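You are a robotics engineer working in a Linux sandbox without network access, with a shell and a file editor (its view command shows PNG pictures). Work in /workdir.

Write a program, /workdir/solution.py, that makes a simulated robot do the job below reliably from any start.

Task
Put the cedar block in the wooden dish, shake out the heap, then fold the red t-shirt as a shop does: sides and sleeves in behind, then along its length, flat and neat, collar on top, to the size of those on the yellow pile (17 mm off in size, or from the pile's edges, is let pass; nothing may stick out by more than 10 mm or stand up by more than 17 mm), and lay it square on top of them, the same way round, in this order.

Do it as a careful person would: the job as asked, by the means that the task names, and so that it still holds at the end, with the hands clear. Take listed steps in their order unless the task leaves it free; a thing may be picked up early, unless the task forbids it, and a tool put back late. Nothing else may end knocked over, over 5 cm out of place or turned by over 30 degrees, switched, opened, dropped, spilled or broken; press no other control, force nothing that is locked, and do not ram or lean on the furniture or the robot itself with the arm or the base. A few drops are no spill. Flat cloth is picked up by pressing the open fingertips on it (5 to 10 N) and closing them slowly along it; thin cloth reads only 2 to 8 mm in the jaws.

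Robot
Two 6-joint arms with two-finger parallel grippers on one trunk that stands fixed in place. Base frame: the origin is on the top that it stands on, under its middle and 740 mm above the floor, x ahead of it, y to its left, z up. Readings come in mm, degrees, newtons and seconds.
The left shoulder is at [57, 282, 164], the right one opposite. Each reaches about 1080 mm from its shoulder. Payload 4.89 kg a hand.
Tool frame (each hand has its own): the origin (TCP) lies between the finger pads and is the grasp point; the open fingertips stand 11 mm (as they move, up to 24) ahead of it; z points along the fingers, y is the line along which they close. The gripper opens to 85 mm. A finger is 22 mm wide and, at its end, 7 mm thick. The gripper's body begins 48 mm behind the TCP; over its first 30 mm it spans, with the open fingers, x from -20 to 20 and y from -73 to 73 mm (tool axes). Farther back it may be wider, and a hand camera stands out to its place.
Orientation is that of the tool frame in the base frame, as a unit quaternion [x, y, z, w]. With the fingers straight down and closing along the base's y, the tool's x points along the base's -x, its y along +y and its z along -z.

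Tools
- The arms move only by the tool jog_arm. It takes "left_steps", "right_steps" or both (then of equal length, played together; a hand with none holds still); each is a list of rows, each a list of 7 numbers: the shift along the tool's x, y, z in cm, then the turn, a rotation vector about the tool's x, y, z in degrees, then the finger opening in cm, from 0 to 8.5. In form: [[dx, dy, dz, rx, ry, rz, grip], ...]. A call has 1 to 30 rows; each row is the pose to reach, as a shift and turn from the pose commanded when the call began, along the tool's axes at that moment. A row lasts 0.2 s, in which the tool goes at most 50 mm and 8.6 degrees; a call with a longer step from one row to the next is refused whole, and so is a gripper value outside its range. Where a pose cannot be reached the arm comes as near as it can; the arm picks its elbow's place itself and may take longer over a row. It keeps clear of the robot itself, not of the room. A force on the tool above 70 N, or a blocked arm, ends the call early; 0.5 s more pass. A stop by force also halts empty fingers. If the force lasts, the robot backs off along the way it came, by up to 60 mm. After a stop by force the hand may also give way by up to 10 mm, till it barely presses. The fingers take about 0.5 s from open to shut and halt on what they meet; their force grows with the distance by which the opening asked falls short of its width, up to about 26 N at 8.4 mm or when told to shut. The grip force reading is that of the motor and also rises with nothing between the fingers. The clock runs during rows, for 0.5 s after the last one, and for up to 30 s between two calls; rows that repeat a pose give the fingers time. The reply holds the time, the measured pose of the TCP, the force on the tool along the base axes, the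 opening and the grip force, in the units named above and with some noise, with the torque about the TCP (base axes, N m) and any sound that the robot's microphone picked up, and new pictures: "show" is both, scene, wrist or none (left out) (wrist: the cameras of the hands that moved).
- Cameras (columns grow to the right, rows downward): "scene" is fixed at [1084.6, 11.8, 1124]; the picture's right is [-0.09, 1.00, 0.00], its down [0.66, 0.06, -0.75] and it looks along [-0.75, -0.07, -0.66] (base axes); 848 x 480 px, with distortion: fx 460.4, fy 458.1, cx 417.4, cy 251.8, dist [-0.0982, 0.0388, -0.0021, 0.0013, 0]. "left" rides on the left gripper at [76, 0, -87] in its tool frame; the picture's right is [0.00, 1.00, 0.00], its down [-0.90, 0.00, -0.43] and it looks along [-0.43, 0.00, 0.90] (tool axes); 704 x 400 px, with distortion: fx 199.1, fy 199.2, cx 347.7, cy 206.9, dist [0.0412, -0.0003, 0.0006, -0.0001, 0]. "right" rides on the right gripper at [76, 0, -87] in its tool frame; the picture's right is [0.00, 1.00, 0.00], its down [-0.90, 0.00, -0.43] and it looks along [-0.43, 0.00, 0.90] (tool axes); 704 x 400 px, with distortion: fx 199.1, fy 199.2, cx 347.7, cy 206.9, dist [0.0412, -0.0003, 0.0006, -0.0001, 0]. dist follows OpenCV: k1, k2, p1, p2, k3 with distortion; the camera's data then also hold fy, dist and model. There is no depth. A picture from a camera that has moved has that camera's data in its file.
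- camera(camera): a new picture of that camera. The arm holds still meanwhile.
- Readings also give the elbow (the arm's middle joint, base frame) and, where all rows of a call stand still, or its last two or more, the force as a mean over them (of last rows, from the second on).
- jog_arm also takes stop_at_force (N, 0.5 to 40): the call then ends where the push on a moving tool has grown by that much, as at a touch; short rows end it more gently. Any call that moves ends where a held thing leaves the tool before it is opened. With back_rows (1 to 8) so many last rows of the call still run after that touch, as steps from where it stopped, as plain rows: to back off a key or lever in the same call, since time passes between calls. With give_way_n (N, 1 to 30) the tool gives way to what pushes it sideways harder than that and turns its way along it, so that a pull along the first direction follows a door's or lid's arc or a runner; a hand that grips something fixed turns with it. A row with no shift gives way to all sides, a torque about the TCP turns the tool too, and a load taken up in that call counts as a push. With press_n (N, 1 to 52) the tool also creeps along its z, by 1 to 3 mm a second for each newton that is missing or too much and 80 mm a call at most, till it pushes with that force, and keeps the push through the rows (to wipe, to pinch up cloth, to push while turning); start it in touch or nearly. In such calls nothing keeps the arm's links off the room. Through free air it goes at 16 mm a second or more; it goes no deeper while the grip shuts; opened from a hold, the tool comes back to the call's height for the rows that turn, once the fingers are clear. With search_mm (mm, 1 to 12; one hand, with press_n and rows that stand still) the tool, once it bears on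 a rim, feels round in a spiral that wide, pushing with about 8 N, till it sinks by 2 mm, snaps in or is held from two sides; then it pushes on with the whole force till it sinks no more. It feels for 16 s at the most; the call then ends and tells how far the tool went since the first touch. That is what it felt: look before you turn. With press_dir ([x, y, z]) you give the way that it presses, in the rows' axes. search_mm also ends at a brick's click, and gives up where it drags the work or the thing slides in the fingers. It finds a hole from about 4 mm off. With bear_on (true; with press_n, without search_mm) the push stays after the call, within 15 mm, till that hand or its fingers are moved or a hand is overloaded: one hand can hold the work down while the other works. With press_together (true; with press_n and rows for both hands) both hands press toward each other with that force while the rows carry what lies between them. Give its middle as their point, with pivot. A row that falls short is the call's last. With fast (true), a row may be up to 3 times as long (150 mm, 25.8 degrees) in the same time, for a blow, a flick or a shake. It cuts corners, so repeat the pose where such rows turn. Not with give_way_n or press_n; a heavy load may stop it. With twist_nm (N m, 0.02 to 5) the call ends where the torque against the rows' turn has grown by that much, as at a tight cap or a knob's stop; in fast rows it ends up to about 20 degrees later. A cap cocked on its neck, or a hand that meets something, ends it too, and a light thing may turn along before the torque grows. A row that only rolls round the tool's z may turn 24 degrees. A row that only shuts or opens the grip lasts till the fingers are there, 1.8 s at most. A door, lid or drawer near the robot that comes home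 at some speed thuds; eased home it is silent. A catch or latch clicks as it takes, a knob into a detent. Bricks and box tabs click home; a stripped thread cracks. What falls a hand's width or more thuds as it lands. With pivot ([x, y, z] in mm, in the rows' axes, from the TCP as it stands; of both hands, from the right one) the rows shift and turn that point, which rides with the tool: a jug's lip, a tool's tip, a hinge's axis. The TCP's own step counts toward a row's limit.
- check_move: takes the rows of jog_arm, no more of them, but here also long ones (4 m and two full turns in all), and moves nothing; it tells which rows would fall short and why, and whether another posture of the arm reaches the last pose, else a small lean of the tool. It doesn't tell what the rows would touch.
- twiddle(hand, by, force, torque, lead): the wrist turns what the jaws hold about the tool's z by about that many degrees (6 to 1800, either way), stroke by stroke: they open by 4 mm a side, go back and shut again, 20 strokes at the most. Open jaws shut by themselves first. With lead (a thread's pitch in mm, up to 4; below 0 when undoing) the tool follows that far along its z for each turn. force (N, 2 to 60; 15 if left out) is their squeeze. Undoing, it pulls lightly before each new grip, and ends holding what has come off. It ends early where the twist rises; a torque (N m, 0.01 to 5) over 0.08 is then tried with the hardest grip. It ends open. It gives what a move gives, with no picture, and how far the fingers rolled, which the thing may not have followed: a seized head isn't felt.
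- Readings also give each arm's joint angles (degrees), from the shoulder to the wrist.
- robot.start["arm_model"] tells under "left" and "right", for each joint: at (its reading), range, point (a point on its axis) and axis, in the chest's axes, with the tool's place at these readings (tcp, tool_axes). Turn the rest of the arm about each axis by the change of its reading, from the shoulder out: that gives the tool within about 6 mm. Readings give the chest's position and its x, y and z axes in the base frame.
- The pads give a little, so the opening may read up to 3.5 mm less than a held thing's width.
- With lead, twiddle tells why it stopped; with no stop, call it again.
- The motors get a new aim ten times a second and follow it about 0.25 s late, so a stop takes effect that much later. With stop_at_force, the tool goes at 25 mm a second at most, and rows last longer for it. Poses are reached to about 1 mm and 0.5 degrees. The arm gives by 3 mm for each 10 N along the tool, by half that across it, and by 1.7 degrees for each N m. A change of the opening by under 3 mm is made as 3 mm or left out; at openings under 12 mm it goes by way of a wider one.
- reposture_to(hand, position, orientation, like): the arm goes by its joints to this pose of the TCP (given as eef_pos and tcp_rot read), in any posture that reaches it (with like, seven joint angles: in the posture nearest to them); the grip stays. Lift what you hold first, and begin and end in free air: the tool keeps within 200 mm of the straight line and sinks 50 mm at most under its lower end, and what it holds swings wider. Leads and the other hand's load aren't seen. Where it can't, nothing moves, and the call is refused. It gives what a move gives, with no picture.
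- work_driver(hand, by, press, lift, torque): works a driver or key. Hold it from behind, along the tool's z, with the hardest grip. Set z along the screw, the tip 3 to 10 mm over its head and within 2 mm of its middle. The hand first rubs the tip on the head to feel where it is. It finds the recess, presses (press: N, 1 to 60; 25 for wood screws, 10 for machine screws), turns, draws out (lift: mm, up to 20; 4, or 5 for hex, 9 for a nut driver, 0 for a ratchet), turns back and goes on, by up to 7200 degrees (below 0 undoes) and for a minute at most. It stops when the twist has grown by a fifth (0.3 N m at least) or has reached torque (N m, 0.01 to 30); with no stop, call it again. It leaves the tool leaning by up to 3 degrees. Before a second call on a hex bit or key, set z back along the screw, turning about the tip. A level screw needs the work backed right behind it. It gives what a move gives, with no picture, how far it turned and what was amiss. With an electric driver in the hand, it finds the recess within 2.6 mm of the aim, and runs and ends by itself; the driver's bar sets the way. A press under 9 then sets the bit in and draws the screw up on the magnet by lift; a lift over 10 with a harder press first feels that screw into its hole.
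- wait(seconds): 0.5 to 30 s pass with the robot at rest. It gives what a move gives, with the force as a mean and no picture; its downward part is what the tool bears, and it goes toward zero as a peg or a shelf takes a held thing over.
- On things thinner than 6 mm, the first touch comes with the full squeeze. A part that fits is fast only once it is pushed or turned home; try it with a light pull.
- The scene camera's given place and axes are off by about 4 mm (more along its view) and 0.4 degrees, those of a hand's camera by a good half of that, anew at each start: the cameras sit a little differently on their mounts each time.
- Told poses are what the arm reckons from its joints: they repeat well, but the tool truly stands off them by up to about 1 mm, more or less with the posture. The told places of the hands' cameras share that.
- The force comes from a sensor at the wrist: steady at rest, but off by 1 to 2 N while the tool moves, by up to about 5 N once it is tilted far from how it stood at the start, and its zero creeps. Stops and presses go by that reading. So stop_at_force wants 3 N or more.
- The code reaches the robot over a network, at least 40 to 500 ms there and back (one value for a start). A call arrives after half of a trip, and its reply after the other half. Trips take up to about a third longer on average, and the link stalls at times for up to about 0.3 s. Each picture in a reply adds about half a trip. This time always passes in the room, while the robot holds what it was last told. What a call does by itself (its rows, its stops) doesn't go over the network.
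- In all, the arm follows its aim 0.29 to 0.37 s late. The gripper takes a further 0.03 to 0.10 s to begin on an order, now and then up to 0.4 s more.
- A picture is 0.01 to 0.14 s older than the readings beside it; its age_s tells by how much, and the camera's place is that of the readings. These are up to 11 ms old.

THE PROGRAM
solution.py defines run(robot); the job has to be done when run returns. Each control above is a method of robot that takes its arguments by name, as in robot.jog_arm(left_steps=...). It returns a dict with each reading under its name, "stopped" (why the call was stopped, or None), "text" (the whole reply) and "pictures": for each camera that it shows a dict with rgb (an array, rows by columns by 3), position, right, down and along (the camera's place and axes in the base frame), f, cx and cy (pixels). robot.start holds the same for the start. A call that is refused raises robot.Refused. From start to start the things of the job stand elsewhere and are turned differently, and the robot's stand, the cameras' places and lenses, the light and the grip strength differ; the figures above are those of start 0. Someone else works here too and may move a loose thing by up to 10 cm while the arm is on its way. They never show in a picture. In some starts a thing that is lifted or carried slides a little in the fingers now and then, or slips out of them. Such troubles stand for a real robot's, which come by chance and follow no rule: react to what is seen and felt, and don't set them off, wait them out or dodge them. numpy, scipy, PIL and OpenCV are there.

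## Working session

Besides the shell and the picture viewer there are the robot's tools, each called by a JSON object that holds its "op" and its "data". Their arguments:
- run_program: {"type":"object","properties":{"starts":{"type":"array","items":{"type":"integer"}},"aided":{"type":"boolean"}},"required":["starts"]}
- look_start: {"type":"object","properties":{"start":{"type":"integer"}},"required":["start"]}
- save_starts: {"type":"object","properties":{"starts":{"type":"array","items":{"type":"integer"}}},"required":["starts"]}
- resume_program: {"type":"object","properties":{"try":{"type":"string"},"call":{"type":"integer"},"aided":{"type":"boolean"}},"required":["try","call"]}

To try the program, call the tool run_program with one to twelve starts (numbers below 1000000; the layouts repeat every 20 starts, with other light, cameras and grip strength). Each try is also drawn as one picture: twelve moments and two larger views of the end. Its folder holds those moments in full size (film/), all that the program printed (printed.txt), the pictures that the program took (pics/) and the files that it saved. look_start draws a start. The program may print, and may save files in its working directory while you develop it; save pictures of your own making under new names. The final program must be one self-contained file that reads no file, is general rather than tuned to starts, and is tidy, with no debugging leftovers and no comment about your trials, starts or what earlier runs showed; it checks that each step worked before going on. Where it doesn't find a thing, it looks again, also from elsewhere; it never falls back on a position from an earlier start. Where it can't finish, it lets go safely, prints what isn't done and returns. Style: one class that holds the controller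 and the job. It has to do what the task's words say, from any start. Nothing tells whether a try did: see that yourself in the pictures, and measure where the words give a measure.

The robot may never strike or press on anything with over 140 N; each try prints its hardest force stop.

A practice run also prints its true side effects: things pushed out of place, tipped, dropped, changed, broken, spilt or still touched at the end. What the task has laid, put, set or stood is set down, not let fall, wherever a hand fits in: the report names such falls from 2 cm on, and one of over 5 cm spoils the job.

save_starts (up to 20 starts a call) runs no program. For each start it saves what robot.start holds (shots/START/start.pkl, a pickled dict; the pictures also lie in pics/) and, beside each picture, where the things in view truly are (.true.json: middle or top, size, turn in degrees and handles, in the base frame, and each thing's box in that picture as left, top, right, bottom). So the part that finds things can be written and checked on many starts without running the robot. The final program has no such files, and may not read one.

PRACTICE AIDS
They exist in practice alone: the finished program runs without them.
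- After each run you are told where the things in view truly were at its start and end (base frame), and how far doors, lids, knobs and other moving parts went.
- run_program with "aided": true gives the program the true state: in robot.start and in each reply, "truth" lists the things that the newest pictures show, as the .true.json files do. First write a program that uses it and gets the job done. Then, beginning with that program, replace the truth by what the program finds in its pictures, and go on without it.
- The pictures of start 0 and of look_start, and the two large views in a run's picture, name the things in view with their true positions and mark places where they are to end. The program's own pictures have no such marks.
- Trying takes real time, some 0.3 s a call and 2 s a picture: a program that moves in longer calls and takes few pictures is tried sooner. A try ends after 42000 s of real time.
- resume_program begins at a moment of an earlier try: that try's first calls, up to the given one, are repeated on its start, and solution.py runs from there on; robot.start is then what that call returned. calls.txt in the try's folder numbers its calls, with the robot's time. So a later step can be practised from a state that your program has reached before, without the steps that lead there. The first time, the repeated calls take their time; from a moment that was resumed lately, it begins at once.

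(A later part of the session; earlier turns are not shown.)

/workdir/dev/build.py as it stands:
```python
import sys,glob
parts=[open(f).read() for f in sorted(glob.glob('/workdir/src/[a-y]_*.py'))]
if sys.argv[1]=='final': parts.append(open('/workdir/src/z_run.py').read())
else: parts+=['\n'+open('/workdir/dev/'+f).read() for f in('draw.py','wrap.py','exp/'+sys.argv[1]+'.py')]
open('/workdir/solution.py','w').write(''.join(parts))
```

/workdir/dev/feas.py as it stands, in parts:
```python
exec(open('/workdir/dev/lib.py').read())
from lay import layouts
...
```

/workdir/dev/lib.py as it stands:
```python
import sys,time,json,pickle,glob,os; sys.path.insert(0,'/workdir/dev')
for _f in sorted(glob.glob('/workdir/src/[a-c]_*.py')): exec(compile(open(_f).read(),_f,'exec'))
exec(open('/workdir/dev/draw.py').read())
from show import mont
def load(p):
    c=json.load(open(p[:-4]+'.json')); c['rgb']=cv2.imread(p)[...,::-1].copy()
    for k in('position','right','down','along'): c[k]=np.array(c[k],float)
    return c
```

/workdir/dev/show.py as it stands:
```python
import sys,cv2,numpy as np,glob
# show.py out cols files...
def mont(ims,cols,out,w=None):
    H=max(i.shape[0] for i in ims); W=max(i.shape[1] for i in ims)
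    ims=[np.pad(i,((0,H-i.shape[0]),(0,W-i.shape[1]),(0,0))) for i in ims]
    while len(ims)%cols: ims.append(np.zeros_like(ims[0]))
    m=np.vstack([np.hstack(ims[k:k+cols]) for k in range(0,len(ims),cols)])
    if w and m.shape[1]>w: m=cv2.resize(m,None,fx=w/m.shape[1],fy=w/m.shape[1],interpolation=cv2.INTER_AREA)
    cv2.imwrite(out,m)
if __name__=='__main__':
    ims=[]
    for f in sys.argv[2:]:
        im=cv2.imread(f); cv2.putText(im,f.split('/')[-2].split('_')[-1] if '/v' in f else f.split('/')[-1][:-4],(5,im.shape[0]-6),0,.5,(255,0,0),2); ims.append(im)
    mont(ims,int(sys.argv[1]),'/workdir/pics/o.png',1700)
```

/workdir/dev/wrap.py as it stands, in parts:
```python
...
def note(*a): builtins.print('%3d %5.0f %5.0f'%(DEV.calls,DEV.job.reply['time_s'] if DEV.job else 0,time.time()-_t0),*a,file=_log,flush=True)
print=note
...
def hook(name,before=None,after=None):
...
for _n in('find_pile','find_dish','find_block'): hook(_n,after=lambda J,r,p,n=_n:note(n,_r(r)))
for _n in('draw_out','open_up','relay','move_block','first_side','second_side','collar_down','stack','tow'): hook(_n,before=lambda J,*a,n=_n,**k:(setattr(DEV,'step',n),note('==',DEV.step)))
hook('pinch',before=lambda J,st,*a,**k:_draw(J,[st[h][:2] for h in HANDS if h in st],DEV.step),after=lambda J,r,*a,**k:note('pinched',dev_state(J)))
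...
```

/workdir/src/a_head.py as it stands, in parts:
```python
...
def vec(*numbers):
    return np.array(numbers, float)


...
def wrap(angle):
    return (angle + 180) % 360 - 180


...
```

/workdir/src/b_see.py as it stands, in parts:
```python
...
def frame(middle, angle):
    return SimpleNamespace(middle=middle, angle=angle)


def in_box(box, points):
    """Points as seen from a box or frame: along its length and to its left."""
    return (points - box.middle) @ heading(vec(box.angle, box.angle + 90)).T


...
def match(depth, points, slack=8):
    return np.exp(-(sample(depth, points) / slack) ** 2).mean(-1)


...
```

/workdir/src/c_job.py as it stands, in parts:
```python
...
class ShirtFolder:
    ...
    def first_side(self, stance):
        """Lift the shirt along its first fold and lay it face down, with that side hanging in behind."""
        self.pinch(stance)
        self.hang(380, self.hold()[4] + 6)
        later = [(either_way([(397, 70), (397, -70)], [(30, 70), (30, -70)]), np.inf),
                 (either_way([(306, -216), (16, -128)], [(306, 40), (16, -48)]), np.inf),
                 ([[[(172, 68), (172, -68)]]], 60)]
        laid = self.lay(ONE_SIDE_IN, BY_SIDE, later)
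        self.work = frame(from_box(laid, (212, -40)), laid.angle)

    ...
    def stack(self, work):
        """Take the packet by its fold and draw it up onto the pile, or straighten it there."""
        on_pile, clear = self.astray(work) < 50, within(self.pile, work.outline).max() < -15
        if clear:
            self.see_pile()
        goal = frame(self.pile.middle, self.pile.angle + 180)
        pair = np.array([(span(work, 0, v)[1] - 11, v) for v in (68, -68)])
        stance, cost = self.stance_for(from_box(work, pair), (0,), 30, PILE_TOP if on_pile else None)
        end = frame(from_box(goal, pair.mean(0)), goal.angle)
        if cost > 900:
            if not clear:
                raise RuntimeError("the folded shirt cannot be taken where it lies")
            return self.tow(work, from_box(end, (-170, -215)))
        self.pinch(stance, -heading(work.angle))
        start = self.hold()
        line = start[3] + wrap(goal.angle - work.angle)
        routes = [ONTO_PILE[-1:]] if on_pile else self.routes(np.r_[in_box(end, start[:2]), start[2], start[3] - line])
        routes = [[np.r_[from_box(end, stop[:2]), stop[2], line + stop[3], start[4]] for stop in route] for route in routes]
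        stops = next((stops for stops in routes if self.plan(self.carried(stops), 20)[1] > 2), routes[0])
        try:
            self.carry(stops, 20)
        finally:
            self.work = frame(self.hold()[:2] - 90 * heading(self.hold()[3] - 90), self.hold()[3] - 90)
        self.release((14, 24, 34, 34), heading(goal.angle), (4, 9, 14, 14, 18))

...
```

```bash
cd /workdir && sed -i 's/self.hold()\[:2\] - 90 \* heading/self.hold()[:2] - 103 * heading/; s/(\[\[\[(172, 68), (172, -68)\]\]\], 60)/([[[(166, 68), (166, -68)]]], 150)/' src/c_job.py && python3 - <<'E'
s=open('/workdir/dev/wrap.py').read()
s=s.replace("for _n in('draw_out','open_up','relay','move_block',","hook('relay',before=lambda J,s:setattr(DEV,'step','relay'))\nhook('pinch',before=lambda J,*a,**k:DEV.step=='relay' and note('== relay'))\nfor _n in('draw_out','open_up','move_block',")
open('/workdir/dev/wrap.py','w').write(s)
E
python3 dev/build.py all && (python3 dev/dry.py "range(0,10)" 0 > /tmp/d0 & python3 dev/dry.py "range(10,20)" 0 > /tmp/d1; wait; cat /tmp/d0 /tmp/d1 | tr -d "'" | cut -c1-330)
```

```text
0 ok 207 5
    [move, draw, open, rela, firs, seco, coll, stac] [[177, -248, 126], [270, -108, 102]] [] [ done]
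1 ok 223 5
    [move, draw, open, rela, firs, seco, coll, stac, tow, stac] [[211, -342, 120], [246, -272, 120]] [] [ done]
2 ok 210 6
    [move, draw, open, rela, firs, seco, coll, stac] [[189, -260, 120], [282, -143, 102]] [] [ done]
3 ok 210 5
    [move, draw, open, rela, firs, seco, coll, stac] [[177, -248, 126], [282, -120, 102]] [] [ done]
4 ok 206 5
    [move, draw, open, rela, firs, seco, coll, stac] [[188, -260, 120], [282, -155, 96]] [] [ done]
5 ok 208 5
    [move, draw, open, rela, firs, seco, coll, stac] [[189, -260, 120], [282, -143, 102]] [] [ done]
6 ok 232 6
    [move, draw, open, rela, firs, seco, coll, stac, tow, stac] [[72, -39, 78], [177, -237, 114]] [] [ done]
7 ok 210 6
    [move, draw, open, rela, firs, seco, coll, stac] [[177, -272, 120], [293, -178, 96]] [] [ done]
8 ok 208 5
    [move, draw, open, rela, firs, seco, coll, stac] [[189, -260, 120], [258, -143, 102]] [] [ done]
9 ok 213 6
    [move, draw, open, rela, firs, seco, coll, stac] [[153, -38, 84], [282, -120, 102]] [] [ done]
10 ok 217 6
    [move, draw, open, rela, firs, seco, coll, stac] [[60, -26, 84], [165, -85, 108]] [] [ done]
11 ok 263 7
    [move, draw, open, open, draw, open, rela, firs, seco, coll, stac] [[189, -260, 120], [282, -120, 102]] [] [ done]
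12 ok 231 7
    [move, draw, open, rela, rela, firs, seco, coll, stac] [[153, -62, 90], [282, -143, 102]] [] [ done]
13 ok 401 13
    [move, draw, open, open, open, open, open, open, open, rela, firs, seco, coll, stac, tow, stac] [[212, -284, 114], [247, -272, 120]] [] [ done]
14 ok 271 8
    [move, draw, open, open, open, rela, firs, seco, coll, stac] [[95, -27, 78], [223, -108, 108]] [-2.2] [ done]
15 ok 258 6
    [move, draw, open, open, rela, firs, seco, coll, stac, tow, stac] [[106, -38, 72], [176, -249, 114]] [] [ done]
16 ok 232 6
    [move, draw, open, rela, rela, firs, seco, coll, stac] [[153, -62, 90], [270, -108, 102]] [] [ done]
17 ok 207 5
    [move, draw, open, rela, firs, seco, coll, stac] [[177, -248, 126], [270, -108, 102]] [] [ done]
18 ok 213 5
    [move, draw, open, rela, firs, seco, coll, stac] [[165, -50, 90], [270, -108, 102]] [] [ done]
19 ok 242 6
    [move, draw, open, rela, rela, firs, seco, coll, stac, tow, stac] [[95, -62, 72], [189, -272, 120]] [] [ done]
```

{"op": "run_program", "data": {"starts": [0,1,6,8], "aided": true}}

```text
start 0: the program ran to its end; ended at 1185 s after 326 calls; force stops 5, the hardest at 94 N; side effects: none; picture: runs/028_start0/film.png
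truly, at the start (base frame, mm): cedar block middle [489.0, 259.0, 51.0], turned 94.0 degrees; wooden dish top [442.0, -495.0, 5.0], turned 85.0 degrees; red t-shirt middle [159.0, 197.0, 31.0], its own corners (two of the hem, then the upper outer ends) [[227.0, 200.0, 2.0], [169.0, 195.0, 2.0], [124.0, 295.0, 1.0], [214.0, 123.0, 1.0]], the middle of its top edge [59.0, 205.0, 2.0], 20% lying open; folded child t-shirt middle [471.0, 262.0, 31.0], turned 80.0 degrees; folded child t-shirt middle [474.0, 265.0, 10.0], turned 78.0 degrees
truly, at the end (base frame, mm): cedar block middle [440.0, -494.0, 14.0], turned 175.0 degrees; wooden dish top [442.0, -495.0, 5.0], turned 85.0 degrees; red t-shirt middle [297.0, -71.0, 6.0], its own corners (two of the hem, then the upper outer ends) [[507.0, -225.0, 2.0], [514.0, 70.0, 11.0], [232.0, 142.0, 13.0], [205.0, -234.0, 1.0]], the middle of its top edge [194.0, -57.0, 17.0], 84% lying open; folded child t-shirt middle [471.0, 262.0, 31.0], turned 80.0 degrees; folded child t-shirt middle [474.0, 265.0, 10.0], turned 78.0 degrees; wooden dish middle [442.0, -495.0, 12.0], turned 85.0 degrees
ok 1185 13873

start 1: the program ran to its end; ended at 1486 s after 489 calls; force stops 5, the hardest at 85 N; side effects: none; picture: runs/028_start1/film.png
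truly, at the start (base frame, mm): cedar block middle [435.0, 156.0, 51.0], turned 109.0 degrees; wooden dish top [473.0, -518.0, 5.0], turned 71.0 degrees; red t-shirt middle [134.0, 201.0, 31.0], its own corners (two of the hem, then the upper outer ends) [[201.0, 194.0, 2.0], [142.0, 198.0, 2.0], [113.0, 303.0, 1.0], [178.0, 120.0, 1.0]], the middle of its top edge [35.0, 224.0, 2.0], 21% lying open; folded child t-shirt middle [417.0, 155.0, 31.0], turned 95.0 degrees; folded child t-shirt middle [419.0, 158.0, 10.0], turned 93.0 degrees
truly, at the end (base frame, mm): cedar block middle [476.0, -519.0, 14.0], turned 161.0 degrees; wooden dish top [473.0, -518.0, 5.0], turned 71.0 degrees; red t-shirt middle [384.0, -170.0, 7.0], its own corners (two of the hem, then the upper outer ends) [[401.0, -401.0, 21.0], [345.0, -375.0, 16.0], [447.0, -44.0, 8.0], [337.0, -70.0, 19.0]], the middle of its top edge [397.0, 22.0, 2.0], 50% lying open; wooden dish middle [473.0, -518.0, 12.0], turned 71.0 degrees; folded child t-shirt middle [384.0, 147.0, 31.0], turned 97.0 degrees; folded child t-shirt middle [386.0, 150.0, 10.0], turned 96.0 degrees
ok 1486 17693

start 6: the program ran to its end; ended at 1361 s after 422 calls; force stops 13, the hardest at 92 N; side effects: none; picture: runs/028_start6/film.png
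truly, at the start (base frame, mm): cedar block middle [311.0, 221.0, 51.0], turned 138.0 degrees; wooden dish top [325.0, -501.0, 5.0], turned 101.0 degrees; red t-shirt middle [-25.0, 161.0, 31.0], its own corners (two of the hem, then the upper outer ends) [[41.0, 147.0, 2.0], [-17.0, 156.0, 2.0], [-37.0, 264.0, 1.0], [11.0, 75.0, 1.0]], the middle of its top edge [-121.0, 192.0, 2.0], 20% lying open; folded child t-shirt middle [296.0, 211.0, 31.0], turned 123.0 degrees
truly, at the end (base frame, mm): cedar block middle [321.0, -505.0, 14.0], turned 10.0 degrees; wooden dish top [325.0, -501.0, 5.0], turned 101.0 degrees; red t-shirt middle [264.0, -86.0, 10.0], its own corners (two of the hem, then the upper outer ends) [[77.0, -17.0, 2.0], [57.0, -83.0, 3.0], [394.0, -162.0, 32.0], [315.0, -47.0, 1.0]], the middle of its top edge [439.0, -156.0, 2.0], 68% lying open; wooden dish middle [325.0, -501.0, 12.0], turned 101.0 degrees; folded child t-shirt middle [296.0, 211.0, 31.0], turned 123.0 degrees; folded child t-shirt middle [297.0, 215.0, 10.0], turned 122.0 degrees
ok 1360 16057

start 8: the program ran to its end; ended at 320 s after 128 calls; force stops 0; side effects: none; picture: runs/028_start8/film.png
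truly, at the start (base frame, mm): cedar block middle [466.0, 214.0, 51.0], turned 74.0 degrees; wooden dish top [479.0, -528.0, 5.0], turned 89.0 degrees; red t-shirt middle [102.0, 175.0, 31.0], its own corners (two of the hem, then the upper outer ends) [[168.0, 162.0, 2.0], [110.0, 171.0, 2.0], [90.0, 277.0, 1.0], [139.0, 90.0, 1.0]], the middle of its top edge [5.0, 205.0, 2.0], 21% lying open; folded child t-shirt middle [450.0, 224.0, 31.0], turned 60.0 degrees; folded child t-shirt middle [454.0, 225.0, 10.0], turned 58.0 degrees
truly, at the end (base frame, mm): cedar block middle [478.0, -527.0, 14.0], turned 0.0 degrees; wooden dish top [479.0, -528.0, 5.0], turned 89.0 degrees; red t-shirt middle [455.0, 213.0, 53.0], its own corners (two of the hem, then the upper outer ends) [[327.0, 202.0, 49.0], [379.0, 264.0, 53.0], [398.0, 188.0, 63.0], [446.0, 252.0, 50.0]], the middle of its top edge [370.0, 266.0, 52.0], 28% lying open; folded child t-shirt middle [450.0, 223.0, 31.0], turned 59.0 degrees; folded child t-shirt middle [453.0, 224.0, 10.0], turned 57.0 degrees; wooden dish middle [479.0, -528.0, 12.0], turned 89.0 degrees
ok 320 2716
```

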